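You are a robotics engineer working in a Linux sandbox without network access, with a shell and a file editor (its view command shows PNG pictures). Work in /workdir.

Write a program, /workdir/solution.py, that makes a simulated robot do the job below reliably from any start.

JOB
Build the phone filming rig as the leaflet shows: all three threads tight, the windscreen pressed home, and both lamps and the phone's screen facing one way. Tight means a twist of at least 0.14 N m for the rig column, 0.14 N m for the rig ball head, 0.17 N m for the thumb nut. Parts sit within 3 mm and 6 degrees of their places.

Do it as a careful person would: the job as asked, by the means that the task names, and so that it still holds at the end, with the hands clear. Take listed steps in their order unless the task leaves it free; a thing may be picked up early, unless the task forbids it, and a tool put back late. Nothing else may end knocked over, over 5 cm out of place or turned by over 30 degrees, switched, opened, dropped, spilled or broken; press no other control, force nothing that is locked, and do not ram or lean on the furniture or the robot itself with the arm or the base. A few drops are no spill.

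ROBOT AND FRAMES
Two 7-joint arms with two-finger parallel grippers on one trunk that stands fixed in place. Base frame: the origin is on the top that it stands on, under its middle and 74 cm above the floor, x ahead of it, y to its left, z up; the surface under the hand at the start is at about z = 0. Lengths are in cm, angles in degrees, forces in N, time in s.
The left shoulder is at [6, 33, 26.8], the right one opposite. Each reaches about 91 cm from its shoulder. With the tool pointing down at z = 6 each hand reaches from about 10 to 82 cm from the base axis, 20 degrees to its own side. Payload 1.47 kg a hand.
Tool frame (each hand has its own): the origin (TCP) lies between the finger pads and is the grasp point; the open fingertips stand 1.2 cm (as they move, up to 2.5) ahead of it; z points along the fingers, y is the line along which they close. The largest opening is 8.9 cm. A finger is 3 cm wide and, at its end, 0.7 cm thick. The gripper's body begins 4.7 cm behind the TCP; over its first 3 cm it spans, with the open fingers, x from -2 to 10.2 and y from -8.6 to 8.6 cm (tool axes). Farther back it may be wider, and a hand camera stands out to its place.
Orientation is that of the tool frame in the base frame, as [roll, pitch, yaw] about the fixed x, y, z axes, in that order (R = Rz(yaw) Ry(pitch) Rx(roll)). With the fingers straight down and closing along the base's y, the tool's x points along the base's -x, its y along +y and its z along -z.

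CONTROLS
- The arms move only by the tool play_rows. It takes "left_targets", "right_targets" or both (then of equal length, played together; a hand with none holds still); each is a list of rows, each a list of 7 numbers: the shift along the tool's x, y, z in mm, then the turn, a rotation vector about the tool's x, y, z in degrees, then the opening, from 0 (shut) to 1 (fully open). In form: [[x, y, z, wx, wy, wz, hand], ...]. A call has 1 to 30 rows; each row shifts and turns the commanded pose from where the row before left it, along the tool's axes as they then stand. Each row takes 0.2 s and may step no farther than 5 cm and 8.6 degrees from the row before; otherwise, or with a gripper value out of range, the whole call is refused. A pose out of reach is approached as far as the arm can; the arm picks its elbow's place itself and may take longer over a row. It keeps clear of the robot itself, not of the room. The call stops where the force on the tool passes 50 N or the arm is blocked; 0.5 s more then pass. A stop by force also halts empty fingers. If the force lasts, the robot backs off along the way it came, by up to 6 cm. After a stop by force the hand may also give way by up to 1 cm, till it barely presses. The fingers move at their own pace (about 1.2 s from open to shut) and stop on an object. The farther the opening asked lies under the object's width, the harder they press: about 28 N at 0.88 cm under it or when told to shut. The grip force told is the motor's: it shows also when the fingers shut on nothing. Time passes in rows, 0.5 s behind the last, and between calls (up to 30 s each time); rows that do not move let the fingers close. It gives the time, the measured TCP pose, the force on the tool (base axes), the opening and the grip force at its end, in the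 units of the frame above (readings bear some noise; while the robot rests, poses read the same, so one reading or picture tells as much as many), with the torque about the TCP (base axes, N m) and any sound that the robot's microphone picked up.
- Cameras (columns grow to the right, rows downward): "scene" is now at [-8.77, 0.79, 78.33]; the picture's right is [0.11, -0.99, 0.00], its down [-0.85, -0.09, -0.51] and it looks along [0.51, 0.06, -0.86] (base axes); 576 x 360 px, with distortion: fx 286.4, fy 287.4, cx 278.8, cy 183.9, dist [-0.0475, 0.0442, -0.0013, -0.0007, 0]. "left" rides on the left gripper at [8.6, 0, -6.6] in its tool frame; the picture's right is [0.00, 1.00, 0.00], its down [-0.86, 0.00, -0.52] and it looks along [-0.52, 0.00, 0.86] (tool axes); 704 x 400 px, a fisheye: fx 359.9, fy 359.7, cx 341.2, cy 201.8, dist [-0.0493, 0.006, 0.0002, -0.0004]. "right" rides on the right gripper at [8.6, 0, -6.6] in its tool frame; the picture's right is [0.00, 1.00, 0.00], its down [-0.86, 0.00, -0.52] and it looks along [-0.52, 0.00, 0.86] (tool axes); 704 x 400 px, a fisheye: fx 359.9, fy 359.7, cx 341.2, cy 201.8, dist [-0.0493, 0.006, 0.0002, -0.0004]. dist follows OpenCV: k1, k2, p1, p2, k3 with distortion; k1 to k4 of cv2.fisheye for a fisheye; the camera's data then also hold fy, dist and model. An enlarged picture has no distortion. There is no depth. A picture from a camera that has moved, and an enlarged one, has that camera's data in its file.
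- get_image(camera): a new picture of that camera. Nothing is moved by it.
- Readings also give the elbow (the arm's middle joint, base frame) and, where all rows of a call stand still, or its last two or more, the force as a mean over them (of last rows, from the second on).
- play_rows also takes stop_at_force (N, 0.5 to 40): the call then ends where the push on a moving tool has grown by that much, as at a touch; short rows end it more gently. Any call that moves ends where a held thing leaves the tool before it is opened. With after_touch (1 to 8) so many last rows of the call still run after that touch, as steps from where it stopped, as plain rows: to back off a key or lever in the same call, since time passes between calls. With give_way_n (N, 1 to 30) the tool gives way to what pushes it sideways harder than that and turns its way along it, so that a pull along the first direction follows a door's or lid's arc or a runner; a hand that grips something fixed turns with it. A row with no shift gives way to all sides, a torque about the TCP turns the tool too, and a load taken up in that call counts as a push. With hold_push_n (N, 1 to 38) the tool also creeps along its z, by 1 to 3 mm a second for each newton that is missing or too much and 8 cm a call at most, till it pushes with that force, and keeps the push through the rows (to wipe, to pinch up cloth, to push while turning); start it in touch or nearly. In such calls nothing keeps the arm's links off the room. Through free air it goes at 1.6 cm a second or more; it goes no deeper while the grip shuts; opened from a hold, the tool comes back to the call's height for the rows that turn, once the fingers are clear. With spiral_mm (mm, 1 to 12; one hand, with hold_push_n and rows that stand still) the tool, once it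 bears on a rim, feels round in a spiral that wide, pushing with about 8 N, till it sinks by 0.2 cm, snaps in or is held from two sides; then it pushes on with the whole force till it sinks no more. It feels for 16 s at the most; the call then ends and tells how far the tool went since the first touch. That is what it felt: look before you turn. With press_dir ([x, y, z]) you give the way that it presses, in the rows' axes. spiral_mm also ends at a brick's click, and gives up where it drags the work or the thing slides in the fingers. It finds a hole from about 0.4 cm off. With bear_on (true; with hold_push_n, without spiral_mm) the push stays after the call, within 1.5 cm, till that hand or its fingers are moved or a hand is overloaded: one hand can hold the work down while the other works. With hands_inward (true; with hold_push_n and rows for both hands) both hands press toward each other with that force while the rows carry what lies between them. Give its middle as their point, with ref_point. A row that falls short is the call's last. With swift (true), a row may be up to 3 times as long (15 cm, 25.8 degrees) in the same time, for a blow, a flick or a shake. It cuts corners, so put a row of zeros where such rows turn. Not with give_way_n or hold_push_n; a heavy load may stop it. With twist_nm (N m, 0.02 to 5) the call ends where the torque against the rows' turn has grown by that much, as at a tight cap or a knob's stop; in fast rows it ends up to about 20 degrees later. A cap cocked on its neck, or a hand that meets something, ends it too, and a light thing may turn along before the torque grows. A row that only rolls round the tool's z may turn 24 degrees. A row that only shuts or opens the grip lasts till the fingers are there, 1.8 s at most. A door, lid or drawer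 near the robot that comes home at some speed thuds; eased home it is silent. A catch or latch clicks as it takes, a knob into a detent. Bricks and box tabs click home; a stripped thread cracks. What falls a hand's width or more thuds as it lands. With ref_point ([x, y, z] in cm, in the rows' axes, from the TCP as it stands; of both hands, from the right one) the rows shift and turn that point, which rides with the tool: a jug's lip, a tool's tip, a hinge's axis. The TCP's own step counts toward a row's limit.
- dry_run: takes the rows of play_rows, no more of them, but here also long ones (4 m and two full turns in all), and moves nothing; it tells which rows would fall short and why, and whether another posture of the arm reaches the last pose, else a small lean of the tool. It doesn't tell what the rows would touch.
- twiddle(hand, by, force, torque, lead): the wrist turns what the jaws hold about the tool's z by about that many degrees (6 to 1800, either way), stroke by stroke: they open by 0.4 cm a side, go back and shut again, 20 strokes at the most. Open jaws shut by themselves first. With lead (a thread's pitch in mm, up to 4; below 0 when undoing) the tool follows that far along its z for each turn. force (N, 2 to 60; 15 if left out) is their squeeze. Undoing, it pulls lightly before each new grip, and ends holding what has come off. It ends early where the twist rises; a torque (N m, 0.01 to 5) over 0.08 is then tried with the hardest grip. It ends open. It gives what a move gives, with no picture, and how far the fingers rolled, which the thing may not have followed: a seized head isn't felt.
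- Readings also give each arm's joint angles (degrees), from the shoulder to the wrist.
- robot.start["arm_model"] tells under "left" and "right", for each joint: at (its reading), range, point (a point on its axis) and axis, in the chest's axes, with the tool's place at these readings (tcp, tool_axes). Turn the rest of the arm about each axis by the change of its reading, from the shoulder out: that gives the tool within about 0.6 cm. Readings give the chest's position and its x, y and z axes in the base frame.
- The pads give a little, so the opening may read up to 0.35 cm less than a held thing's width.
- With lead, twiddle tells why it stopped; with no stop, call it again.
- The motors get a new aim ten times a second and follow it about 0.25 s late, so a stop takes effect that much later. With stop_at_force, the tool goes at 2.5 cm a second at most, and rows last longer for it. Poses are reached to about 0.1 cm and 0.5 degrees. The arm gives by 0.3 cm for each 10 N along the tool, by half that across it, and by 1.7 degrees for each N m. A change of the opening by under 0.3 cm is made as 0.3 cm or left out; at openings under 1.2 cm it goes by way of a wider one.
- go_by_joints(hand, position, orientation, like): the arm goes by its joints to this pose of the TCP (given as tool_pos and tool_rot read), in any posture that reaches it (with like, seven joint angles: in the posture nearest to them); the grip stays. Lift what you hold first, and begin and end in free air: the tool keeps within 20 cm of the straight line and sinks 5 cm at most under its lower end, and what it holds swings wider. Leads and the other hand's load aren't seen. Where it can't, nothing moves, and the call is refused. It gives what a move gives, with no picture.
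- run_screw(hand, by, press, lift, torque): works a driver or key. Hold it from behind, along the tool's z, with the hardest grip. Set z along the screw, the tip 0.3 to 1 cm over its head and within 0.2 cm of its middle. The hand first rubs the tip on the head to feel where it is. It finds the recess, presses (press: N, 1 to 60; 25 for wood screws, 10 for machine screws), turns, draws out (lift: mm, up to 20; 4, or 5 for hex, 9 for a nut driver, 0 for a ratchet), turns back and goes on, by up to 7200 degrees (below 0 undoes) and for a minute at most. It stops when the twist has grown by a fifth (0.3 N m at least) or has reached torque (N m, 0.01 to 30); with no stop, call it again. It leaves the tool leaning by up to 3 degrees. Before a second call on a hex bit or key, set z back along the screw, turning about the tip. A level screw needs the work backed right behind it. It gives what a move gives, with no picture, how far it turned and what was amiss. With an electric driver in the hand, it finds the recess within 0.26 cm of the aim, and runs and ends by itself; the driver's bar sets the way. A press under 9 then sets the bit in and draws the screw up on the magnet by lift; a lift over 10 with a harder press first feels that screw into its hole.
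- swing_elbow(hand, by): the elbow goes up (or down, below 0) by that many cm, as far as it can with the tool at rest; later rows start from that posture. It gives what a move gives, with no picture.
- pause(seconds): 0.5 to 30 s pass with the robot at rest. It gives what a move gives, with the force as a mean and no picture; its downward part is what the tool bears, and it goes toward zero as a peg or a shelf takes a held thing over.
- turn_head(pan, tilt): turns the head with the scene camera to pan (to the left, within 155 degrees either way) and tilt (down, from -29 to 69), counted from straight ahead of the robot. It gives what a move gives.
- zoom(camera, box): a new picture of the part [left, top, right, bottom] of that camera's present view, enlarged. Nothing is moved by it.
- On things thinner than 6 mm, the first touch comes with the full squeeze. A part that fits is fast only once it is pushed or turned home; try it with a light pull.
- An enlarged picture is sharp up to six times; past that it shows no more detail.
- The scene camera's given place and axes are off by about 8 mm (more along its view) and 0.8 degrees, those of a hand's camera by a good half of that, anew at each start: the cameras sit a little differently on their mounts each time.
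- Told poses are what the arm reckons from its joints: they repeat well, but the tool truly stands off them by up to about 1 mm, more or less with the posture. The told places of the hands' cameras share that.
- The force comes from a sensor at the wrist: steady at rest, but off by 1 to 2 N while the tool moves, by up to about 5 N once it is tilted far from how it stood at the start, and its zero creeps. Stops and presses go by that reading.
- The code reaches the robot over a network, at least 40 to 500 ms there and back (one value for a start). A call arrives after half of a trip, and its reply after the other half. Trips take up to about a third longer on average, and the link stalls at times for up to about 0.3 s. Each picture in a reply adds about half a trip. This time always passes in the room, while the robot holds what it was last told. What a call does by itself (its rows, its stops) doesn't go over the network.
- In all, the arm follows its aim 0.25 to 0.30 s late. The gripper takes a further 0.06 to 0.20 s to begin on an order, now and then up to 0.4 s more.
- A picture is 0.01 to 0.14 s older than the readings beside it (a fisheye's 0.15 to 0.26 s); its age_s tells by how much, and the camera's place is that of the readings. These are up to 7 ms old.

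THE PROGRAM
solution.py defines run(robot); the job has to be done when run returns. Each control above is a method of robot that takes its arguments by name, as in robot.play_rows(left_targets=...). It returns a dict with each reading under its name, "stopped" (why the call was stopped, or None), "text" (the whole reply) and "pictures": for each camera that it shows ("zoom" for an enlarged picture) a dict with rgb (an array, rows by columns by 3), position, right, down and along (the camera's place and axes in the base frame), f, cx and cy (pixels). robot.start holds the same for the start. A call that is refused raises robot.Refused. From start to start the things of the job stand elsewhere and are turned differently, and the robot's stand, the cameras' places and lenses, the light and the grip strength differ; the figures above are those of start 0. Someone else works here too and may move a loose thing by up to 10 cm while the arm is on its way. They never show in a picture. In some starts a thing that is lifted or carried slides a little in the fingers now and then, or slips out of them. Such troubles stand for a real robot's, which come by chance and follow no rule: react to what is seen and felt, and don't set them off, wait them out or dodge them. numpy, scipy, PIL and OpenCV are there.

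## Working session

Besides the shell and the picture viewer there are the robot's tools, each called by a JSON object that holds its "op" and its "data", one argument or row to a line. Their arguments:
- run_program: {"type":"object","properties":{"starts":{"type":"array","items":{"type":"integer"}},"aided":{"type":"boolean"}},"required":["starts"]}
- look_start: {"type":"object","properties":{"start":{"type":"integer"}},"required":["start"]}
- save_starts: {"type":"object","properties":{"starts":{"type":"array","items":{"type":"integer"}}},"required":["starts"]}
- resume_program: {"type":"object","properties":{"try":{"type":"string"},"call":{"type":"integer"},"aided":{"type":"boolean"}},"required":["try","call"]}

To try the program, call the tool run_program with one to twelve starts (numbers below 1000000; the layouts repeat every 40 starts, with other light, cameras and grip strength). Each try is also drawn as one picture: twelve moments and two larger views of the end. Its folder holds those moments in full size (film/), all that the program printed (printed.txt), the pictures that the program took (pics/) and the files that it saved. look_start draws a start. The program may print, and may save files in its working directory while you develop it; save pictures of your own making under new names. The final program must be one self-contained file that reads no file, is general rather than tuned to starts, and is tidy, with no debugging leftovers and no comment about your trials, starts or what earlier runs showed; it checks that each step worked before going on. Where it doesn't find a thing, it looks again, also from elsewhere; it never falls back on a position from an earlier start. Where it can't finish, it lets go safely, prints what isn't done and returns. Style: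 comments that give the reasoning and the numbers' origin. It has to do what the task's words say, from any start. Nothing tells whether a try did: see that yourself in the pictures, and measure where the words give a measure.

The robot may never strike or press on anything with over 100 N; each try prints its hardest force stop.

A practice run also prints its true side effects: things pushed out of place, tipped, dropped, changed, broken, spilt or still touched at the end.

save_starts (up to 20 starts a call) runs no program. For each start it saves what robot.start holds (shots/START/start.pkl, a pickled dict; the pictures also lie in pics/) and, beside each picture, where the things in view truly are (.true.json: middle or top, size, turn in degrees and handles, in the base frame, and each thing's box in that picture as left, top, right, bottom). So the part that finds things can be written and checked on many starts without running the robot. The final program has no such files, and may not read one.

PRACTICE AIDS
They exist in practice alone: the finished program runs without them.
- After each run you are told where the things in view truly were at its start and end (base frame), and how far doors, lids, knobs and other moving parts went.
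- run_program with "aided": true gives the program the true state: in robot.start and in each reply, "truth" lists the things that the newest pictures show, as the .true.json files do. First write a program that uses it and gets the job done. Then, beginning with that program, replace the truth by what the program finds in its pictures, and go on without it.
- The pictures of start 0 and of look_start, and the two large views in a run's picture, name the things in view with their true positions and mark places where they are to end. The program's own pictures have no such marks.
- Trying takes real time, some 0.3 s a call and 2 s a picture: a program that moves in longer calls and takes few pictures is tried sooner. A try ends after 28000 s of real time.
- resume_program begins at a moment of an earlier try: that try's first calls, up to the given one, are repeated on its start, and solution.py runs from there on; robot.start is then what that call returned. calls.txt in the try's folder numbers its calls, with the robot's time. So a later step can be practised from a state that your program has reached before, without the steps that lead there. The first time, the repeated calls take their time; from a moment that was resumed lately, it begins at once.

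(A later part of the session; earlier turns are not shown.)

```bash
cd /workdir && cat src/15_parts.py src/35_find.py src/45_grips.py
```

```text
# ---------------------------------------------------------------- the parts
#
# All sizes were measured on close pictures of the parts.  A part's z axis points up on the finished
# rig and starts at its underside; the lamps, the cradle and the phone face -y.

def both_sides(corners):
    return ("black", corners), ("black", corners * [-1, 1, 1])


def stud(low, high, radius):
    return "steel", lathe((low, radius), (high - 0.1, radius), (high, radius - 0.1), sides=16)


FOOT = ("black", box(1.3, 1.3, (0, 1.7), 0.05))  # its square socket takes a peg
PEGS = (-14.5, -6.4, 6.4, 14.5)
BALL_HEAD = (("black", lathe((0, 1.66), (0.08, 1.75), (3.1, 1.75), (3.63, 1.33))),
             ("steel", lathe((3.5, 1.18), (3.9, 1.18), (4.3, 1.04), (4.62, 0.77), (4.83, 0.42), sides=24)),
             ("steel", lathe((4.83, 0.42), (5.35, 0.42), sides=16)),
             ("black", lathe((5.35, 1.9), (5.45, 1.98), (6.05, 1.98), (6.15, 1.9))), stud(6.15, 7.9, 0.28))
SHAPES = {
    "base": Shape(("black", lathe((0, 6.9), (0.1, 7.0), (1.27, 7.0), (1.6, 6.65), sides=96)),
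                  ("black", lathe((1.6, 1.5), (2.0, 1.5))), stud(2.0, 2.7, 0.39)),
    "column": Shape(("black", lathe((0, 1.2), (0.05, 1.24), (0.9, 1.24))),
                    ("steel", lathe((0.9, 1.2), (6.0, 1.2))), stud(6.0, 6.7, 0.39)),
    # The ball head's side knob may point anywhere, so it is kept clear of but not matched.
    "ball head": Shape(*BALL_HEAD, unseen=lathe((1.4, 2.95), (2.8, 2.95))),
    "bar": Shape(("steel", box(16.2, 1.4, (0, 1.2), 0.05)),
                 *[("brass", np.concatenate([box(0.5, 0.5, (1.2, 2.22)), box(0.35, 0.35, (1.2, 2.4))]) + [x, 0, 0])
                   for x in PEGS]),
    # The nut's eight lobes stand about 0.6 mm in and out of this mean radius.
    "nut": Shape(("brass", lathe((0, 0.68), (0.06, 0.75), (0.75, 0.75))),
                 ("blue", lathe((0.75, 0.7), (0.88, 1.17), (1.97, 1.17), (2.1, 0.85))), accuracy=0.06),
    "lamp": Shape(FOOT, ("black", box(2.9, (-1.0, 1.2), (1.7, 6.7), 0.12)),
                  *both_sides(box((2.6, 2.9), (-1.6, -1.0), (2.0, 6.7), 0.04)),
                  *both_sides(box((2.2, 2.6), (-1.6, -1.4), (2.0, 6.6))),
                  ("black", box(2.9, (-1.6, -1.0), (1.7, 2.0), 0.04)),
                  ("panel", box(2.4, (-1.02, -0.98), (2.3, 6.25)))),
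    "cradle": Shape(FOOT, ("black", box(4.05, (-0.68, 0.9), (1.7, 2.2), 0.08)),
                    ("black", box(4.05, (0.48, 0.9), (2.2, 7.0), 0.1)),
                    *both_sides(box((3.66, 4.05), (-0.68, 0.48), (2.2, 6.2), 0.04)),
                    *both_sides(box((3.15, 3.66), (-0.68, -0.48), (2.2, 6.05)))),
    "microphone": Shape(FOOT, ("black", lathe((1.7, 0.95), (5.2, 0.95))),
                        ("steel", lathe((5.2, 0.95), (7.3, 0.95), (7.6, 0.72)))),
    "windscreen": Shape(("red", lathe((0, 1.7), (3.15, 1.7), (3.83, 1.58), (4.39, 1.18), (4.7, 0.47)))),
    "phone": Shape(("teal", np.concatenate([
        apply(shift(x, 0, z) @ turn("x", 90), lathe((-0.43, 0.7), (-0.31, 0.8), (0.31, 0.8), (0.43, 0.7), sides=16))
        for x in (-2.8, 2.8) for z in (0.8, 14.0)])),
        ("screen", box(3.2, (-0.44, -0.42), (0.4, 14.4))), ("screen", box((0.85, 3.05), (0.42, 0.44), (11.8, 14.2)))),
    **{colour + " filter": Shape((colour, np.concatenate([box(2.55, 0.15, (0.12, 4.7)), box(2.43, 0.07, (0, 4.7))])),
                                 (colour, box(1.1, 0.15, (4.7, 6.4)))) for colour in ("white", "orange")},
}

# Where the wooden rack holds its things.
RACK = {"white filter": shift(0, -4.5, 1.6), "orange filter": shift(0, -0.5, 1.6), "phone": shift(0, 4.0, 0.6)}
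EMPTY_RACK = Shape(("wood", box(4.8, 6.0, (0, 2.6))))
# The leaflet is a card that leans on a prop, and a partition stands behind it.
LEAFLET = Shape(("paper", np.array([[x, y, z] for x in (-21, 21) for y, z in ((-9.65, 0), (9.65, 0), (3.7, 26.5))])),
                accuracy=0.3)
PARTITION = Shape(("paper", box(80, (0, 0.2), (0, 36))))


# ---------------------------------------------------------------- finding things on the table

# Colours against the table's, so that they hold in any light: the ranges of log brightness,
# log red over green and log blue over green, as read off the parts in pictures.
COLOURS = {
    "table": ((-0.7, 0.7), (-0.04, 0.04), (-0.045, 0.045)),
    "black": ((-9, -0.65), (-0.2, 0.1), (-0.15, 0.3)),
    "screen": ((-9, -0.5), (-0.2, 0.7), (-1.0, 0.3)),
    "steel": ((-0.9, 9), (-0.2, 0.02), (0.04, 0.3)),
    "white": ((-0.7, 9), (-0.15, 0.02), (0.025, 0.25)),
    "paper": ((-0.7, 9), (-0.07, 0.0), (0.04, 0.12)),
    "panel": ((-0.8, 0.3), (-0.03, 0.07), (-0.25, 0.02)),
    "wood": ((-1.1, 0.3), (0.04, 0.2), (-0.3, -0.04)),
    "brass": ((-1.5, 9), (-0.05, 0.22), (-1.2, -0.18)),
    "orange": ((-2, 9), (0.22, 0.7), (-1.5, -0.25)),
    "red": ((-9, 9), (0.6, 9), (-0.3, 0.3)),
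    "blue": ((-9, 9), (-9, -0.2), (0.4, 9)),
    "teal": ((-9, 9), (-9, -0.3), (-0.2, 0.3)),
}
COLOUR_INDEX = {name: i for i, name in enumerate(COLOURS)}
CELL = 0.5
# All of the table that the arms reach, as a grid of points.
GRID = np.stack(np.meshgrid(np.arange(-15, 90, CELL), np.arange(-80, 80, CELL), indexing="ij"), -1)


def table_colour(views):
    """The middle colour right in front of the robot, where the table fills most of any picture."""
    points = np.array([[x, y, 0] for x in range(14, 46) for y in range(-25, 26)], float)
    pixels = [(v, v.project(points)) for v in views]
    return np.median(np.concatenate([v.smooth[tuple(uv[v.inside(uv)].astype(int).T[::-1])] for v, uv in pixels]), 0)


def rests(shape, spins):
    """The poses in which a shape can lie on the table, but for its yaw.  The upright one is first."""
    planes, found = ConvexHull(shape.all_corners).equations, []
    for down in (-UP, [0, 1, 0], [0, -1, 0], [1, 0, 0], [-1, 0, 0], UP):
        for _ in range(3):  # it settles on the face of its hull that lies under its centroid
            slope = np.maximum(planes[:, :3] @ down, 1e-9)
            down = planes[(-(planes[:, :3] @ shape.centroid + planes[:, 3]) / slope).argmin(), :3]
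        if all((spin[:3, :3] @ down) @ -T[2, :3] < 0.95 for T in found for spin in spins):
            T = pose(R=Rotation.align_vectors([-UP], [down])[0].as_matrix())
            found.append(shift(*-apply(T, shape.middle)[:2], -apply(T, shape.all_corners)[:, 2].min()) @ T)
    return found


class Sighting:
    """A wide view, with how well each pixel suits each colour, and which pixels show the robot."""

    STRIDE = 6  # masks are made on every sixth pixel

    def __init__(self, view, table, balls):
        self.view = view
        c = np.log((view.smooth + 4) / (table + 4), dtype=np.float32)
        measures = (c[..., 1], c[..., 0] - c[..., 1], c[..., 2] - c[..., 1])
        self.suits = np.empty(c.shape[:2] + (len(COLOURS),), np.uint8)
        for i, ranges in enumerate(COLOURS.values()):
            inside = [np.minimum(m - low, high - m) / soft for m, (low, high), soft in zip(measures, ranges, (0.2, 0.025, 0.03))]
            self.suits[..., i] = 255 * np.clip(0.5 + np.minimum.reduce(inside), 0, 1)
        self.uv = np.stack(np.meshgrid(*[np.arange(0.0, n, self.STRIDE) for n in view.size]), -1)
        self.masks = {}
        to = balls[:, :3] - view.eye
        along = view.rays(self.uv) @ to.T
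        self.robot = ((to ** 2).sum(1) - np.maximum(along, 0) ** 2 < balls[:, 3] ** 2).any(-1) | self.covered(view.gripper)

    def covered(self, body):
        key = id(body.shape), body.T.tobytes()
        if key not in self.masks:
            self.masks[key] = self.view.cast(self.uv.reshape(-1, 2), [body])[1].reshape(self.uv.shape[:2]) == 0
        return self.masks[key]

    def clear(self, known):
        """The pixels in which neither the robot nor a known thing can hide something."""
        hidden = np.logical_or.reduce([self.robot] + [self.covered(b) for b in known])
        return cv2.dilate(hidden.astype(np.uint8), np.ones((3, 3), np.uint8)) == 0

    def read(self, uv, clear):
        """The colours' shares at these pixels, and which pixels count."""
        u, v = np.moveaxis(uv.clip(0, self.view.size - 1).round().astype(int), -1, 0)
        valid = self.view.inside(uv) & clear[v // self.STRIDE, u // self.STRIDE]
        return self.suits[v, u] * (valid[..., None] / np.float32(255)), valid


class Chart:
    """What some sightings show beside the known things.  `table` marks the grid points on the table."""

    HEIGHT = 17  # up to the bar on the rig; what is higher adds nothing

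    def __init__(self, sightings, known, table=True):
        self.sightings, self.known, self.table = sightings, known, table
        self.clear = [s.clear(known) for s in sightings]
        self.layer = functools.cache(self._layer)

    def _layer(self, z):
        """At a height: each colour's mean share, and how free a point is.  It is free if any view sees table through it."""
        points = np.dstack([GRID, np.full(GRID.shape[:2], z)])
        total, free, count = 0, 0, 0
        for sighting, clear in zip(self.sightings, self.clear):
            suits, valid = sighting.read(sighting.view.project(points), clear)
            total, free, count = total + suits, np.maximum(free, suits[..., 0]), count + valid
        mean = total / np.maximum(count, 1).astype(np.float32)[..., None]
        return np.moveaxis(mean - mean[..., :1], -1, 0).copy(), np.where(count, free, 0.5).astype(np.float32)

    def probes(self, body):
        """Points of a body as seen from above, with their colours and weights, and points all round it."""
        rng = np.random.default_rng(0)
        cloud, found = body.cloud(), []
        for x, y in ((0, 0), (25, 0), (-25, 0), (0, 25), (0, -25)):
            eye = np.array([x, y, 50.0])
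            rays = unit(cloud[rng.integers(len(cloud), size=200)] + rng.normal(0, 0.3, (200, 3)) - eye)
            depth, piece = body.shape.cast(apply(inv(body.T), eye), rays @ body.T[:3, :3])
            found += [(eye + r * (d + 0.15), body.shape.colours[k]) for r, d, k in zip(rays, depth, piece) if k >= 0]
        inner = []
        for colour in sorted({c for _, c in found}):  # the small patches of colour tell the most
            points = np.array([p for p, c in found if c == colour and p[2] < self.HEIGHT]).reshape(-1, 3)
            inner += [(p, COLOUR_INDEX[colour]) for p in rng.permutation(points)[:int(1.2 * len(points) ** 0.5)]]
        outline = cloud[ConvexHull(cloud[:, :2]).vertices, :2]
        sides = np.roll(outline, -1, 0) - outline
        lengths = np.linalg.norm(sides, axis=1)
        at = np.linspace(0, lengths.sum(), 24, endpoint=False)
        k = np.searchsorted(lengths.cumsum(), at, "right")
        ring = outline[k] + unit(sides[k]) * (at - lengths.cumsum()[k] + lengths[k])[:, None] + unit(sides[k])[:, ::-1] * [0.8, -0.8]
        return inner, np.c_[ring, np.full(len(ring), min(cloud[:, 2].max() / 2, 2))]

    def guesses(self, shape, rest, period, count):
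        """The likeliest poses: the shape's colours inside it and bare table round it."""
        inner, ring = self.probes(Body(shape, rest))
        terms = ([(p, self.layer(round(p[2]))[0][c], 1 / len(inner)) for p, c in inner]
                 + [(p, self.layer(round(p[2]))[1], 0.7 / len(ring)) for p in ring])
        step = min(15, math.degrees(1.2 / np.linalg.norm(ring[:, :2], axis=1).max()))  # the rim moves 1.2 cm
        (nx, ny), found = GRID.shape[:2], []
        for yaw in np.arange(0, period, step):
            score, R = np.zeros((nx, ny), np.float32) - np.logical_not(self.table), turn("z", yaw)
            for p, layer, weight in terms:
                i, j = (apply(R, p)[:2] / CELL).round().astype(int)
                score[max(-i, 0):nx - max(i, 0), max(-j, 0):ny - max(j, 0)] += \
                    np.float32(weight) * layer[max(i, 0):nx + min(i, 0), max(j, 0):ny + min(j, 0)]
            for _ in range(3):
                i, j = np.unravel_index(score.argmax(), score.shape)
                found.append((float(score[i, j]), shift(*GRID[i, j]) @ R @ rest))
                score[max(i - 6, 0):i + 7, max(j - 6, 0):j + 7] = -1
        best = []
        for score, T in sorted(found, key=lambda f: -f[0]):
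            middle = apply(T, shape.middle)
            if len(best) < count and all(np.linalg.norm(apply(B, shape.middle) - middle) > 2
                                         or abs(wrap(apart(B, T)[1], period)) > 35 for _, B in best):
                best.append((score, T))
        return best

    def shares(self, body):
        """For each sighting: the part of a body that it shows, and how well the colours there suit it."""
        cloud = body.cloud()[::max(len(body.shape.cloud()) // 300, 1)]
        colours = np.array([COLOUR_INDEX[c] for c in body.shape.colours])
        for sighting, clear in zip(self.sightings, self.clear):
            uv = sighting.view.project(cloud + 0.12 * (body.middle() - cloud))
            suits, valid = sighting.read(uv, clear)
            _, which, piece = sighting.view.cast(uv, [body])
            hit = np.nonzero(valid & (which == 0))[0]
            suits[:, COLOUR_INDEX["steel"]] += 0.7 * suits[:, 0]  # steel mirrors the table
            yield valid.mean(), suits[hit, colours[piece[hit]]].mean() if len(hit) else 0.0

    def confirm(self, shape, T):
        """Fits a guess to the edges.  Gives how well edges and colours bear it out (0 to 1, None if unseen), and the pose."""
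        body = Body(shape, T)
        shown = np.array([share for share, _ in self.shares(body)])
        distance = np.array([np.linalg.norm(s.view.eye - body.middle()) for s in self.sightings])
        use = [i for i in np.argsort(-shown / distance)[:4] if shown[i] > 0.5]
        if not use:
            return None, T
        fit = Fit([self.sightings[i].view for i in use], body, self.known, pose(body.middle()),
                  [0.45, 0.45, 0.1, 0.5, 0.5, body.yaw_for(0.6)])
        colour = np.array([suits for _, suits in self.shares(Body(shape, fit.T))])[use].mean()
        return fit.quality * min(colour, 1), fit.T

    def find(self, shape, poses, spins=1):
        """The best score and pose for a shape that lies in one of these ways, and is alike in `spins` yaws if upright."""
        def better(best, T):
            score, T = self.confirm(shape, T)
            return (score, T) if score and score > best[0] else best

        best = 0.0, None
        for rest in poses:
            for _, T in self.guesses(shape, rest, 360 / spins if lean(rest) < 5 else 360, 5):
                if best[0] < 0.85:
                    best = better(best, T)
            if best[0] > 0.75:  # another thing does not get so far, but the same one end for end may
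                break
        return better(best, Body(shape, best[1]).reversed()) if best[0] else best


# ---------------------------------------------------------------- where to grip, and with which hand

class Grip:
    """A way to hold a part: the tool's pose in the part's frame, and the part's width there."""

    def __init__(self, T, width, cost, soft):
        self.T, self.width, self.cost, self.soft = T, width, cost, soft
        self.open = min(width + (1.2 if width < 1 else 1.8), FULL_WIDTH)  # on the way there and back

    def holds(self, width):
        """Whether jaws that shut to this width have the part.  Foam squashes to about half."""
        least = 0.3 * self.width if self.soft else min(0.7 * self.width, self.width - 0.15)
        return least < width < self.width + 0.5


# Where the jaws can close on a part: a point that the pads are to cover, the axis of closing, the
# width there, how far the fingertips may reach past the point, and a cost for the poorer ones.
# Those that cost MAKESHIFT or more are only for getting a part out of an awkward spot.
MAKESHIFT = 3
HANDLES = {
    "column": [((0, 0, 4.6), "y", 2.4, 1.2, 0), ((0, 0, 2), "y", 2.4, 1.2, 3), ((0, 0, 3.35), "z", 6.7, 0.9, 4)],
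    "ball head": [((0, 0, 5.75), "y", 3.95, 1.5, 0), ((0, 0, 1.9), "y", 4.7, 1.2, 4), ((0, 0, 3.95), "z", 7.9, 1.0, 3)],
    "bar": [((x, 0, z), "y", 2.8, z - 0.3, abs(x) / 2 + 3 * (z - 0.8)) for x in (0, -3.5, 3.5) for z in (0.8, 1.3)],
    "nut": [((0, 0, 1.45), "y", 2.4, 0.8, 0)],
    "lamp": [((0, 0.1, 5.2), "x", 5.8, 1.0, 0), ((0, 0.1, 5.2), "y", 2.2, 1.0, 0.5)],
    "cradle": [((0, 0.69, 5.8), "y", 0.42, 1.0, 0), ((0, 0.1, 5.2), "x", 8.1, 1.0, 3)],
    "microphone": [((0, 0, 6.0), "y", 1.9, 1.2, 0)],
    "windscreen": [((0, 0, 2.6), "y", 3.4, 1.0, 0), ((0, 0, 2.35), "z", 4.7, 1.0, 4)],
    "phone": [((0, 0, 13.0), "y", 0.86, 1.2, 0)],
    "filter": [((0, 0, 5.6), "y", 0.3, 0.6, 0)],
}
ROUND = ("column", "ball head", "nut", "windscreen")
# The turns about its z axis after which a part is the same again.
SPINS = {**{kind: range(0, 360, 30) for kind in ROUND}, "microphone": (0, 90, 180, 270), "bar": (0, 180),
         "filter": (0, 180), "lamp": (0,), "cradle": (0,), "phone": (0,)}


class Part(Body):
    def __init__(self, name):
        self.name, self.kind = name, "filter" if "filter" in name else name.rstrip(" 12")
        super().__init__(SHAPES[name.rstrip(" 12")], np.eye(4))
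        self.spins = [turn("z", a) for a in SPINS.get(self.kind, (0,))]
        self.rests = rests(self.shape, self.spins)
        self.lost = True  # whether it has to be looked for
        self.on = None  # the part of the rig that carries it
        self.failed = []  # the moves that did not work out

    def stack(self):
        """The parts from the bottom up to this one."""
        return (self.on.stack() if self.on else []) + [self]

    @property
    def fitted(self):
        return self.stack()[0].kind == "base"


def grips_for(part, T):
    """The grips that a part offers at the pose T: jaws level, and the tool at most 65 degrees from vertical."""
    grips = []
    spins = part.spins
    if part.kind in ROUND and abs(T[2, 2]) < 0.7:
        spins = [turn("z", heading(T[2, :2]))]  # it lies: the one spin that makes its y axis level
    for (point, axis, width, depth, cost), spin in itertools.product(HANDLES[part.kind], spins):
        for sign in (1, -1) if len(spins) == 1 else (1,):
            closing = sign * (T @ spin)[:3, "xyz".index(axis)]
            if abs(closing[2]) > 0.26:
                continue
            down = unit(closing * closing[2] - UP)
            level = pose(apply(T @ spin, point), np.column_stack([np.cross(closing, down), closing, down]))
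            for tilt in (0, -25, 25, -35, 35, -45, 45, -55, 55, -65, 65):
                tool = level @ turn("y", tilt) @ shift(z=depth - fingertip(width))
                # The fingers stay 1.5 mm off the table, as long as enough of the pads still covers the point.
                back = max(0.15 - box_floor(tool, gripper_boxes(width)[:2]).min(), 0) / -tool[2, 2]
                if back < depth + 0.1:
                    grips.append(Grip(inv(T) @ tool @ shift(z=-back), width, cost, part.kind == "windscreen"))
    return grips


def retreat(part, grip):
    """How far the tool has to back along its z axis till the open fingers are clear of the part."""
    c = apply(inv(grip.T), part.shape.cloud())
    between = (abs(c[:, 0]) < 2.2) & (abs(c[:, 1]) < grip.open / 2 + 2)
    return fingertip(grip.open) - c[between, 2].min() + 1.0


class Move:
    """A plan: one hand takes a part by a grip and brings it to a goal."""

    def __init__(self, part, hand, grip, goal, cost, q):
        self.part, self.hand, self.grip, self.cost = part, hand, grip, cost
        self.start, self.goal, self.q = part.T, goal, q  # q: the arm's postures at these two

    def way_cost(self, room):
        """What the straight ways at both ends add to the cost: back along the tool, and upward with the part."""
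        cost, arm = 0, self.hand.arm
        for T, q, rise in zip((self.start, self.goal), self.q, (3, 6.5)):
            tool = T @ self.grip.T
            poses = np.array([tool, tool @ shift(z=-retreat(self.part, self.grip) - 1), shift(z=rise) @ tool])
            postures, arrived = arm.descend(poses, np.tile(q, (3, 1)), 12)
            gap = min(room.arm_gap(*stance, self.grip.open) for stance in zip(postures, poses))
            if not arrived.all() or gap < 1 or room.hand_gap(poses[1], self.grip.open) < 0.5:
                return np.inf
            cost += max(arm.strain(postures).max() - arm.strain(q), 0) + 2 * max(1 - gap / 5, 0) ** 2
        return cost


def stances(hand, room, poses, grips):
    """What it costs a hand to hold a part at each pose by the grip beside it, and the arm's postures."""
    cost, q = np.full(len(grips), np.inf), np.zeros((len(grips), 7))
    for i, (T, grip) in enumerate(zip(poses, grips)):
        tool = T @ grip.T
        if tool[2, 2] > -0.4 or box_floor(tool, gripper_boxes(grip.width)[:4]).min() < 0.1:
            continue
        wide, narrow = room.hand_gap(tool, grip.open), room.hand_gap(tool, grip.width)
        if wide > 0.15 and narrow > 0.15:
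            gap = min(wide, room.hand_gap(tool @ shift(z=-3), grip.open), room.hand_gap(tool @ shift(z=-7), grip.open))
            if gap > 0.15:
                cost[i] = 2 * max(1 - gap / 2.5, 0) ** 2
    good = np.nonzero(np.isfinite(cost))[0]
    if len(good):
        q[good], strain = hand.arm.solve([poses[i] @ grips[i].T for i in good])
        cost[good] += strain
    return cost, q


def plan_move(job, part, goals, upright_tool=False):
    """The easiest move that brings the part to one of the goals, which differ only in yaw; or None."""
    grips = [g for g in grips_for(part, part.T) if (goals[0] @ g.T)[2, 2] < (-0.995 if upright_tool else -0.4)
             and not (upright_tool and g.cost >= MAKESHIFT)]
    options = []
    for hand in job.hands:
        room = hand.room(without=[part], planning=True)
        take, q_take = stances(hand, room, [part.T] * len(grips), grips)
        for i, grip in enumerate(grips):  # what has failed is tried again only when little else is left
            take[i] += grip.cost + sum(1 + 2 * (apart(m.grip.T, grip.T)[1] < 20) for m in part.failed
                                       if m.hand is hand and apart(m.start, part.T)[0] < 1.5)
        best = [i for i in np.argsort(take)[:max(8, 72 // len(goals))] if np.isfinite(take[i])]
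        pairs = list(itertools.product(best, goals))
        give, q_give = stances(hand, room, [T for _, T in pairs], [grips[i] for i, _ in pairs])
        for (i, goal), cost, q in zip(pairs, give, q_give):
            tilts = (part.T @ grips[i].T)[2, 2] + (goal @ grips[i].T)[2, 2] + 2
            total = take[i] + cost + 2 * tilts + 0.1 * abs(q - q_take[i]).max()
            if np.isfinite(total):
                options.append((Move(part, hand, grips[i], goal, total, (q_take[i], q)), room))
    best, least = None, np.inf
    for move, room in sorted(options, key=lambda o: o[0].cost)[:60]:
        if move.cost < least - 0.1:
            move.cost += move.way_cost(room)
            if move.cost < least:
                best, least = move, move.cost
    return best
```

```bash
cd /workdir && cat src/48_survey.py src/50_plan.py src/70_job.py
```

```text
# ---------------------------------------------------------------- surveying the table

# Where the left camera looks down from; the right one mirrors it.  At this height the gripper
# passes over the leaflet and the partition, and the views overlap on all of the table.
STATIONS = ((14, 68, 52), (34, 44, 52), (36, 10, 52), (20, 12, 52))
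MORE_STATIONS = ((24, 56, 50), (46, 28, 50), (44, -8, 50), (26, -6, 50), (14, 14, 50))
# The big things come first, so that a small one is not taken for a piece of them.
BY_SIZE = ("bar", "phone", "lamp 1", "lamp 2", "cradle", "ball head", "microphone", "column", "windscreen",
           "orange filter", "white filter", "nut")


def tour(job, stations):
    """Wide pictures from both hands, each as (hand, view, the robot's balls)."""
    shots = []
    for hand, side in zip(job.hands, (1, -1)):
        hand.set_width(FULL_WIDTH)
        for x, y, z in stations:
            shot = hand.look_down([(x, side * y, z)])
            if shot:
                shots.append((hand, *shot))
    return shots


def sightings_of(shots):
    """Shots as sightings, by the cameras' mounts as they are known by now."""
    for hand, view, _ in shots:
        view.T = view.told @ hand.mount
        if hand.table_colour is None:
            hand.table_colour = table_colour([v for h, v, _ in shots if h is hand])
    return [Sighting(view, hand.table_colour, balls) for hand, view, balls in shots]


def map_table(job, sightings):
    """The grid points within the outline of the bare table, but for those under the robot."""
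    bare = cv2.morphologyEx((Chart(sightings, []).layer(0)[1] > 0.8).astype(np.uint8), cv2.MORPH_OPEN, np.ones((3, 3)))
    _, labels, stats, _ = cv2.connectedComponentsWithStats(bare)
    largest = labels == 1 + stats[1:, cv2.CC_STAT_AREA].argmax()
    table = cv2.fillConvexPoly(np.zeros_like(bare), cv2.convexHull(cv2.findNonZero(largest.astype(np.uint8))), 1) > 0
    for foot in [np.zeros(3)] + [hand.arm.shoulder for hand in job.hands]:
        table &= np.linalg.norm(GRID - foot[:2], axis=2) > 8
    return table


def partition_behind(leaflet, table):
    """The partition stands along that edge of the table which the leaflet has its back to."""
    points = np.concatenate([GRID[table], apply(leaflet.T, leaflet.shape.all_corners)[:, :2]])
    middle, back = points.mean(0), heading(leaflet.T[:3, 1])
    distance, yaw = min((((points - middle) @ turn("z", a)[:2, 0]).max(), a) for a in back + np.arange(-20, 21))
    return Body(PARTITION, shift(*middle) @ turn("z", yaw - 90) @ shift(y=distance))


def find_furniture(job, sightings):
    """Finds the leaflet, the partition, the base and the rack with its things; whether all were there."""
    job.table, job.fixed = map_table(job, sightings), []
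    full_rack = joined([Body(EMPTY_RACK, np.eye(4))] + [Body(SHAPES[name], T) for name, T in RACK.items()]).shape
    found = []
    for shape, spins in ((LEAFLET, 1), (SHAPES["base"], 360), (full_rack, 1)):
        chart = Chart(sightings, found[:], job.table)
        if job.calibrated:
            score, T = chart.find(shape, [np.eye(4)], spins)
        else:  # the views may be a cm apart as yet, so that only the colours count
            score, T = chart.guesses(shape, np.eye(4), 360 / spins, 1)[0]
            score -= 0.5
        note("furniture", score, T[:2, 3] if T is not None else None)
        if score < 0.35:
            return False
        found.append(Body(shape, shift(*T[:2, 3]) @ turn("z", heading(T[:3, 0]))))
    leaflet, base, rack = found
    if leaflet.T[:2, 1] @ (leaflet.T - base.T)[:2, 3] < 0:  # it faces the work
        leaflet.T = leaflet.T @ turn("z", 180)
    job.fixed = [leaflet, Body(EMPTY_RACK, rack.T), partition_behind(leaflet, job.table)]
    for name, T in {"base": base.T, **{name: rack.T @ T for name, T in RACK.items()}}.items():
        job.parts[name].T, job.parts[name].lost = T, False
    return True


def search(job, sightings, least):
    """Looks for the lost parts in these sightings; whether none is left."""
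    table = cv2.dilate(job.table.astype(np.uint8), np.ones((17, 17))) > 0  # shadows can eat into its outline
    for part in (job.parts[name] for name in BY_SIZE):
        if part.lost:
            chart = Chart(sightings, job.bodies(), table)
            score, T = chart.find(part.shape, part.rests, 360 if part.kind in ROUND else len(part.spins))
            note("search", part.name, score, T[:3, 3] if T is not None else None, lean(T) if T is not None else None)
            if score > least:
                part.T, part.lost = T, False
    return not any(part.lost for part in job.parts.values())


def survey(job):
    """Finds all things, and calibrates both cameras on the way."""
    job.floor = 36  # the partition's height, until it is known where things stand
    for hand in job.hands:
        hand.go(shift(z=max(job.floor + 8 - hand.T[2, 3], 1)) @ hand.T, 3.5)
    shots = tour(job, STATIONS)
    if not find_furniture(job, sightings_of(shots)):
        shots += tour(job, MORE_STATIONS)
        if not find_furniture(job, sightings_of(shots)):
            raise Trouble("the leaflet, the base or the rack can't be found")
    job.floor = 6  # the fingertips then pass over the parts, which are not known yet
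    base = job.parts["base"]
    for hand in job.hands:
        job.other(hand).park()
        calibrate(hand, base, [b for b in job.bodies() if b is not base])
    job.calibrated, sightings = True, sightings_of(shots)
    if not (find_furniture(job, sightings) and search(job, sightings, 0.6)):
        sightings = sightings_of(shots + tour(job, MORE_STATIONS))
        if not find_furniture(job, sightings):
            raise Trouble("the leaflet, the base or the rack can't be found")
        search(job, sightings, 0.45)
    job.floor = 0


def review(job, sightings):
    """Checks that the rig and the loose parts are where they were; gives the parts that are not."""
    rig = [part for part in job.parts.values() if part.fitted]
    whole = joined(rig)
    chart = Chart(sightings, [b for b in job.bodies() if b not in rig], job.table)
    score, T = chart.confirm(whole.shape, whole.T)
    note("review rig", score)
    if score is not None and score < 0.5:
        score, T = max((score, T), chart.find(whole.shape, [np.eye(4)], 1 if job.parts["bar"].fitted else 360),
                       key=lambda found: found[0])
    if score is not None and score > 0.4:
        move_along(rig, shift(*T[:2, 3]) @ turn("z", heading(T[:3, 0])) @ inv(whole.T))
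    gone = []
    for part in job.parts.values():
        if not part.fitted and not part.lost:
            score, T = Chart(sightings, [b for b in job.bodies() if b is not part]).confirm(part.shape, part.T)
            note("review", part.name, score)
            if score is not None and score < 0.35:
                gone.append(part)
    return gone


def look_again(job, point):
    """Looks round a point for what has been moved or dropped, and then, if need be, all over the table."""
    hand = min(job.hands, key=lambda h: abs(np.linalg.norm((point - h.arm.shoulder)[:2]) - 42))
    hand.set_width(FULL_WIDTH)
    way = pose(point * [1, 1, 0]) @ turn("z", heading(point - hand.arm.shoulder))
    near = [hand.look_down([apply(way, (x * share, y * share, z)) for share in (1, 0.4) for z in (42, 52)])
            for x, y in ((-8, 14), (-8, -14), (8, 0))]
    shots, doubtful = [(hand, *shot) for shot in near if shot], set()
    for stations, least in (((), 0.6), (STATIONS, 0.55), (MORE_STATIONS, 0.4)):
        shots += tour(job, stations) if stations else []
        if shots:
            sightings = sightings_of(shots)
            for part in review(job, sightings):
                part.lost = True
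                doubtful.add(part)
            if search(job, sightings, least):
                return
    for part in doubtful:  # it is nowhere else, so a close look will tell
        part.lost = False


# ---------------------------------------------------------------- the order of work

# The leaflet's steps: a part, the part that takes it, its seat there, and how far above that seat
# the two first meet.  Seen from the front, the white lamp and the phone are on the left.
Step = collections.namedtuple("Step", "part on seat entry")
STEPS = (
    Step("column", "base", shift(z=2.0), 0.76),
    Step("ball head", "column", shift(z=6.0), 0.76),
    Step("bar", "ball head", shift(z=6.15), 1.75),
    Step("nut", "ball head", shift(z=7.35), 0.59),
    *[Step(name, "bar", shift(x, 0, 1.2), 1.2) for name, x in zip(("lamp 1", "cradle", "microphone", "lamp 2"), PEGS)],
    Step("windscreen", "microphone", shift(z=4.5), 3.1),
    Step("white filter", "lamp 1", shift(0, -1.2, 2.0), 4.7),
    Step("phone", "cradle", shift(z=2.2), 4.8),
    Step("orange filter", "lamp 2", shift(0, -1.2, 2.0), 4.7),
)


def place_of(job, step):
    """Where a step's part belongs.  The bar may point any way, and sets the way for the rest."""
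    T = job.parts[step.on].T @ step.seat
    return shift(*T[:3, 3]) @ turn("z", job.bar_yaw) if step.part == "bar" else T


@contextlib.contextmanager
def imagined(poses):
    """Lets a plan be made as if some parts were at these poses."""
    real = {part: part.T for part in poses}
    try:
        for part, T in poses.items():
            part.T = T
        yield
    finally:
        for part, T in real.items():
            part.T = T


def rig_before(job, last=None):
    """The poses that the parts still to be fitted before a step will have by then."""
    poses = {}
    for step in itertools.takewhile(lambda s: s is not last, STEPS):
        if not job.parts[step.part].fitted:
            with imagined(poses):
                place = place_of(job, step)
            poses[job.parts[step.part]] = place
    return poses


def plan_step(job, step, upright_tool=True):
    """The move that will fit a step's part when its turn has come, or None."""
    part = job.parts[step.part]
    with imagined(rig_before(job, step)):
        return plan_move(job, part, [upright(place_of(job, step)) @ spin for spin in part.spins], upright_tool)


def choose_bar_yaw(job):
    """The rig is to face as the leaflet does, unless the hands could then not bring the rack's things to it."""
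    lamps = [job.parts[name] for name in ("lamp 1", "lamp 2")]
    for swing in (0, 25, -25, 50, -50, 90, 0):
        job.bar_yaw = heading(job.fixed[0].T[:3, 0]) + swing
        if all(plan_step(job, step) for step in STEPS if step.part in RACK):
            break
    if not any(lamp.lost for lamp in lamps):  # each lamp goes to the nearer end
        lamps[0].T, lamps[1].T = sorted((lamp.T for lamp in lamps), key=lambda T: T[:, 3] @ turn("z", job.bar_yaw)[:, 0])


def free_spots(job, part, count=12):
    """Spots on the table with room for a hand all round, also when the rig is finished; the best first."""
    things = [b for b in job.bodies() if b is not part] + [Body(p.shape, T) for p, T in rig_before(job).items()]
    cells = ((np.concatenate([b.cloud() for b in things])[:, :2] - GRID[0, 0]) / CELL).round().astype(int)
    free = job.table.astype(np.uint8)
    free[tuple(cells[((cells >= 0) & (cells < free.shape)).all(1)].T)] = 0
    clearance = cv2.distanceTransform(free, cv2.DIST_L2, 5) * CELL
    # An arm works best from 30 to 55 cm off its shoulder, and 12 cm of room suit any grip.
    reach = np.min([abs(np.linalg.norm(GRID - hand.arm.shoulder[:2], axis=2) - 42) for hand in job.hands], 0)
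    cost = (0.3 * np.maximum(12 - clearance, 0) + 0.15 * np.maximum(reach - 12, 0) + 0.15 * np.maximum(20 - GRID[..., 0], 0)
            + 0.02 * sum(np.linalg.norm(GRID - body.middle()[:2], axis=2) for body in (part, job.parts["base"])))
    cost[clearance < 5.5] = np.inf
    for _ in range(count):
        spot = GRID[np.unravel_index(cost.argmin(), cost.shape)]
        if np.isfinite(cost.min()):
            yield shift(*spot)
        cost[np.linalg.norm(GRID - spot, axis=2) < 9] = np.inf


def plan_shift(job, part, attitudes, then, good):
    """A move that sets the part on a free spot, such that `then` finds a plan afterwards; or None.

    `attitudes` gives the poses to choose from at a spot.  The move's cost takes in that of the
    plan after it, and the search ends early if it is as low as `good`.
    """
    room, found = job.hands[0].room(without=[part], planning=True), []
    for spot in free_spots(job, part):
        goals = [T for T in attitudes(spot) if room.load_gap(Body(part.shape, T)) > 2]
        move = plan_move(job, part, goals) if goals else None
        if move:
            with imagined({part: move.goal}):
                after = then()
            if after:
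                move.cost += after.cost + 0.2 * len(found)
                found.append(move)
                if move.cost < good or len(found) == 3:
                    break
    return min(found, key=lambda m: m.cost, default=None)


def plan_standing(job, part, then):
    """The first of the moves that stand the part on a free spot, such that `then` finds a plan; or None.

    A lying part is stood up with a tool that leans 45 degrees one way and then the other.  That is
    easy only if its top points at the shoulder, so it may first have to be laid down that way round.
    """
    def standing(spot):
        return [spot @ turn("z", a) for a in range(0, 360, 30)]

    def lying(spot):
        rest = part.T if lean(part.T) < 135 else min(part.rests, key=lambda T: abs(T[2, 2]))
        rest = turn("z", -heading(rest[:3, 2])) @ shift(*-apply(rest, part.shape.middle)[:2]) @ rest
        return [spot @ turn("z", heading(hand.arm.shoulder - spot[:3, 3]) + a) @ rest
                for hand in job.hands for a in (0, 30, -30)]

    def stand():
        return plan_shift(job, part, standing, then, 3.5)

    direct = stand()
    if lean(part.T) < 45 or direct and direct.cost < 4:
        return direct
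    laid = plan_shift(job, part, lying, stand, 4)
    return laid if laid and (not direct or laid.cost + 1 < direct.cost) else direct


def plan_preparation(job, step):
    """The next move that is needed before the step's part can be fitted from straight above, or None.

    A part that lies, or that the rig will overhang, is stood on a free spot.  If a neighbour leaves
    no room for the fingers, that one is moved first.
    """
    part = job.parts[step.part]
    if part.name in RACK or part.lost or plan_step(job, step):
        return None

    def plan_part():
        return plan_step(job, step) or plan_standing(job, part, lambda: plan_step(job, step))

    move = plan_part()
    loose = [p for p in job.parts.values() if not (p.fitted or p.lost or p is part or p.name in RACK)]
    for other in sorted(loose, key=lambda p: np.linalg.norm(p.middle() - part.middle()))[:3]:
        if not move:
            with imagined({other: shift(z=-100)}):
                helps = plan_part()
            move = helps and plan_standing(job, other, plan_part)
    return move


# ---------------------------------------------------------------- the job

ATTEMPTS = 6  # for each step


class Job:
    """The robot and all that is known of the table."""

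    def __init__(self, robot):
        self.robot, self.readings = robot, robot.start
        self.parts = {name: Part(name) for name in ["base"] + [step.part for step in STEPS]}
        self.fixed = []  # the leaflet, the rack and the partition
        self.table = None  # which points of the grid are on the table
        self.floor = 0  # the height under which things may stand that are not known yet
        self.calibrated = False
        self.bar_yaw = 0
        self.snapped = False  # whether the microphone has heard a snap
        self.move = None  # the move that is under way
        self.done = []
        self.hands = [Hand(self, side) for side in ("left", "right")]

    def call(self, name, **arguments):
        reply = getattr(self.robot, name)(**arguments)
        if "left_tool_pos" in reply:
            self.readings = reply
        self.snapped |= any(line.startswith("heard") and "snap" in line for line in reply["text"].splitlines())
        return reply

    def other(self, hand):
        return self.hands[hand is self.hands[0]]

    def bodies(self):
        return [part for part in self.parts.values() if not part.lost] + self.fixed


def prepare(job, step):
    """Stands parts on free spots till nothing keeps the step's part from being fitted."""
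    for _ in range(4):
        job.move = plan_preparation(job, step)
        if not job.move:
            return
        note("SHIFT", job.move.part.name, job.move.hand.side, job.move.cost, job.move.goal[:2, 3])
        take(job, job.move)
        put_down(job, job.move.hand, job.move.goal, job.move.q[1])


def fit_part(job, step):
    part = job.parts[step.part]
    if part.lost:
        raise Trouble(f"the {part.name} can't be found", job.parts["base"].middle())
    # The bar will overhang some of the table, so what is in its way is moved before it goes on.
    for later in STEPS[len(job.done) + 1:] if part.kind == "bar" else []:
        prepare(job, later)
    prepare(job, step)
    job.move = plan_step(job, step) or (part.name not in THREADS and plan_step(job, step, upright_tool=False))
    if not job.move:
        raise Trouble(f"no hand can bring the {part.name} to its place", part.middle())
    hand = job.move.hand
    note("FIT", part.name, hand.side, job.move.cost, job.move.grip.width, np.degrees(job.move.q).round())
    take(job, job.move)
    goal = line_up(job, step, job.move)
    fasten = screw_on if part.name in THREADS else press_on if part.kind == "windscreen" else set_in
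    fasten(job, step, hand, goal)
    part.T = place_of(job, step)
    if part.kind == "nut":
        find_bar_again(job, hand)
    check_rest(job, hand, part)
    part.on = job.parts[step.on]


def free_hand(job, hand):
    """Puts back what the hand holds, and gets the fingers clear."""
    if hand.held:
        part = hand.held
        if not hand.slide(shift(z=3) @ hand.T, 0.4, stop_at_force=8):  # it is caught, so it won't fall
            open_hand(hand)
            draw_back(hand, part)
        elif part.name in RACK and lean(hand.origin) < 10:
            depth = EMPTY_RACK.all_corners[:, 2].max() - hand.origin[2, 3]
            hand.travel(shift(z=depth + 2) @ hand.origin @ inv(hand.hold))
            check_hold(job, hand)
            lower_in(job, hand, hand.origin, depth)
            open_hand(hand)
            part.T = hand.origin
            draw_back(hand, part)
        else:
            put_down(job, hand, hand.origin, job.move.q[0])
    elif hand.gap_at(hand.room(), hand.q) < 2:
        hand.set_width(hand.width + 1)
        hand.slide(hand.T @ shift(z=-7), 0.7, stop_at_force=10)


def recover(job, trouble):
    """Frees the hands and looks at what has changed."""
    if job.move:
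        job.move.part.failed.append(job.move)
    for _ in range(3):
        try:
            for hand in job.hands:
                free_hand(job, hand)
            if trouble.where is not None:
                look_again(job, trouble.where)
            return
        except Trouble as more:
            print(f"While recovering: {more}.")
            trouble.where = trouble.where if more.where is None else more.where


def carry_out(job, step):
    """Does one step, in several attempts if need be; whether it is done."""
    for _ in range(ATTEMPTS):
        try:
            fit_part(job, step)
            return True
        except Trouble as trouble:
            print(f"Fitting the {step.part}: {trouble}.")
            recover(job, trouble)
            # A thread that has caught can't be taken off again by a mere lift.
            if job.parts[step.part].fitted or any(hand.held for hand in job.hands):
                break
    return False


def let_go_safely(hand):
    """Lowers whatever is still held till it bears, opens, and draws the arm in."""
    with contextlib.suppress(Trouble):
        if hand.held:
            hand.slide(shift(z=-corners(hand.held)[:, 2].min() - 1) @ hand.T, 0.2, stop_at_force=4)
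            part = hand.held
            open_hand(hand)
            draw_back(hand, part)
        hand.park()


def build(job):
    for step in STEPS[len(job.done):]:
        checkpoint(job, step.part)
        if not carry_out(job, step):
            return
        job.done.append(step.part)


def run(robot):
    job = Job(robot)
    try:
        survey(job)
        choose_bar_yaw(job)
        build(job)
    except Trouble as trouble:
        print(f"Stopped: {trouble}.")
    for hand in job.hands:
        let_go_safely(hand)
    left = [step.part for step in STEPS[len(job.done):]]
    print("Not done: " + ", ".join(left) + "." if left else "The rig is built.")
```

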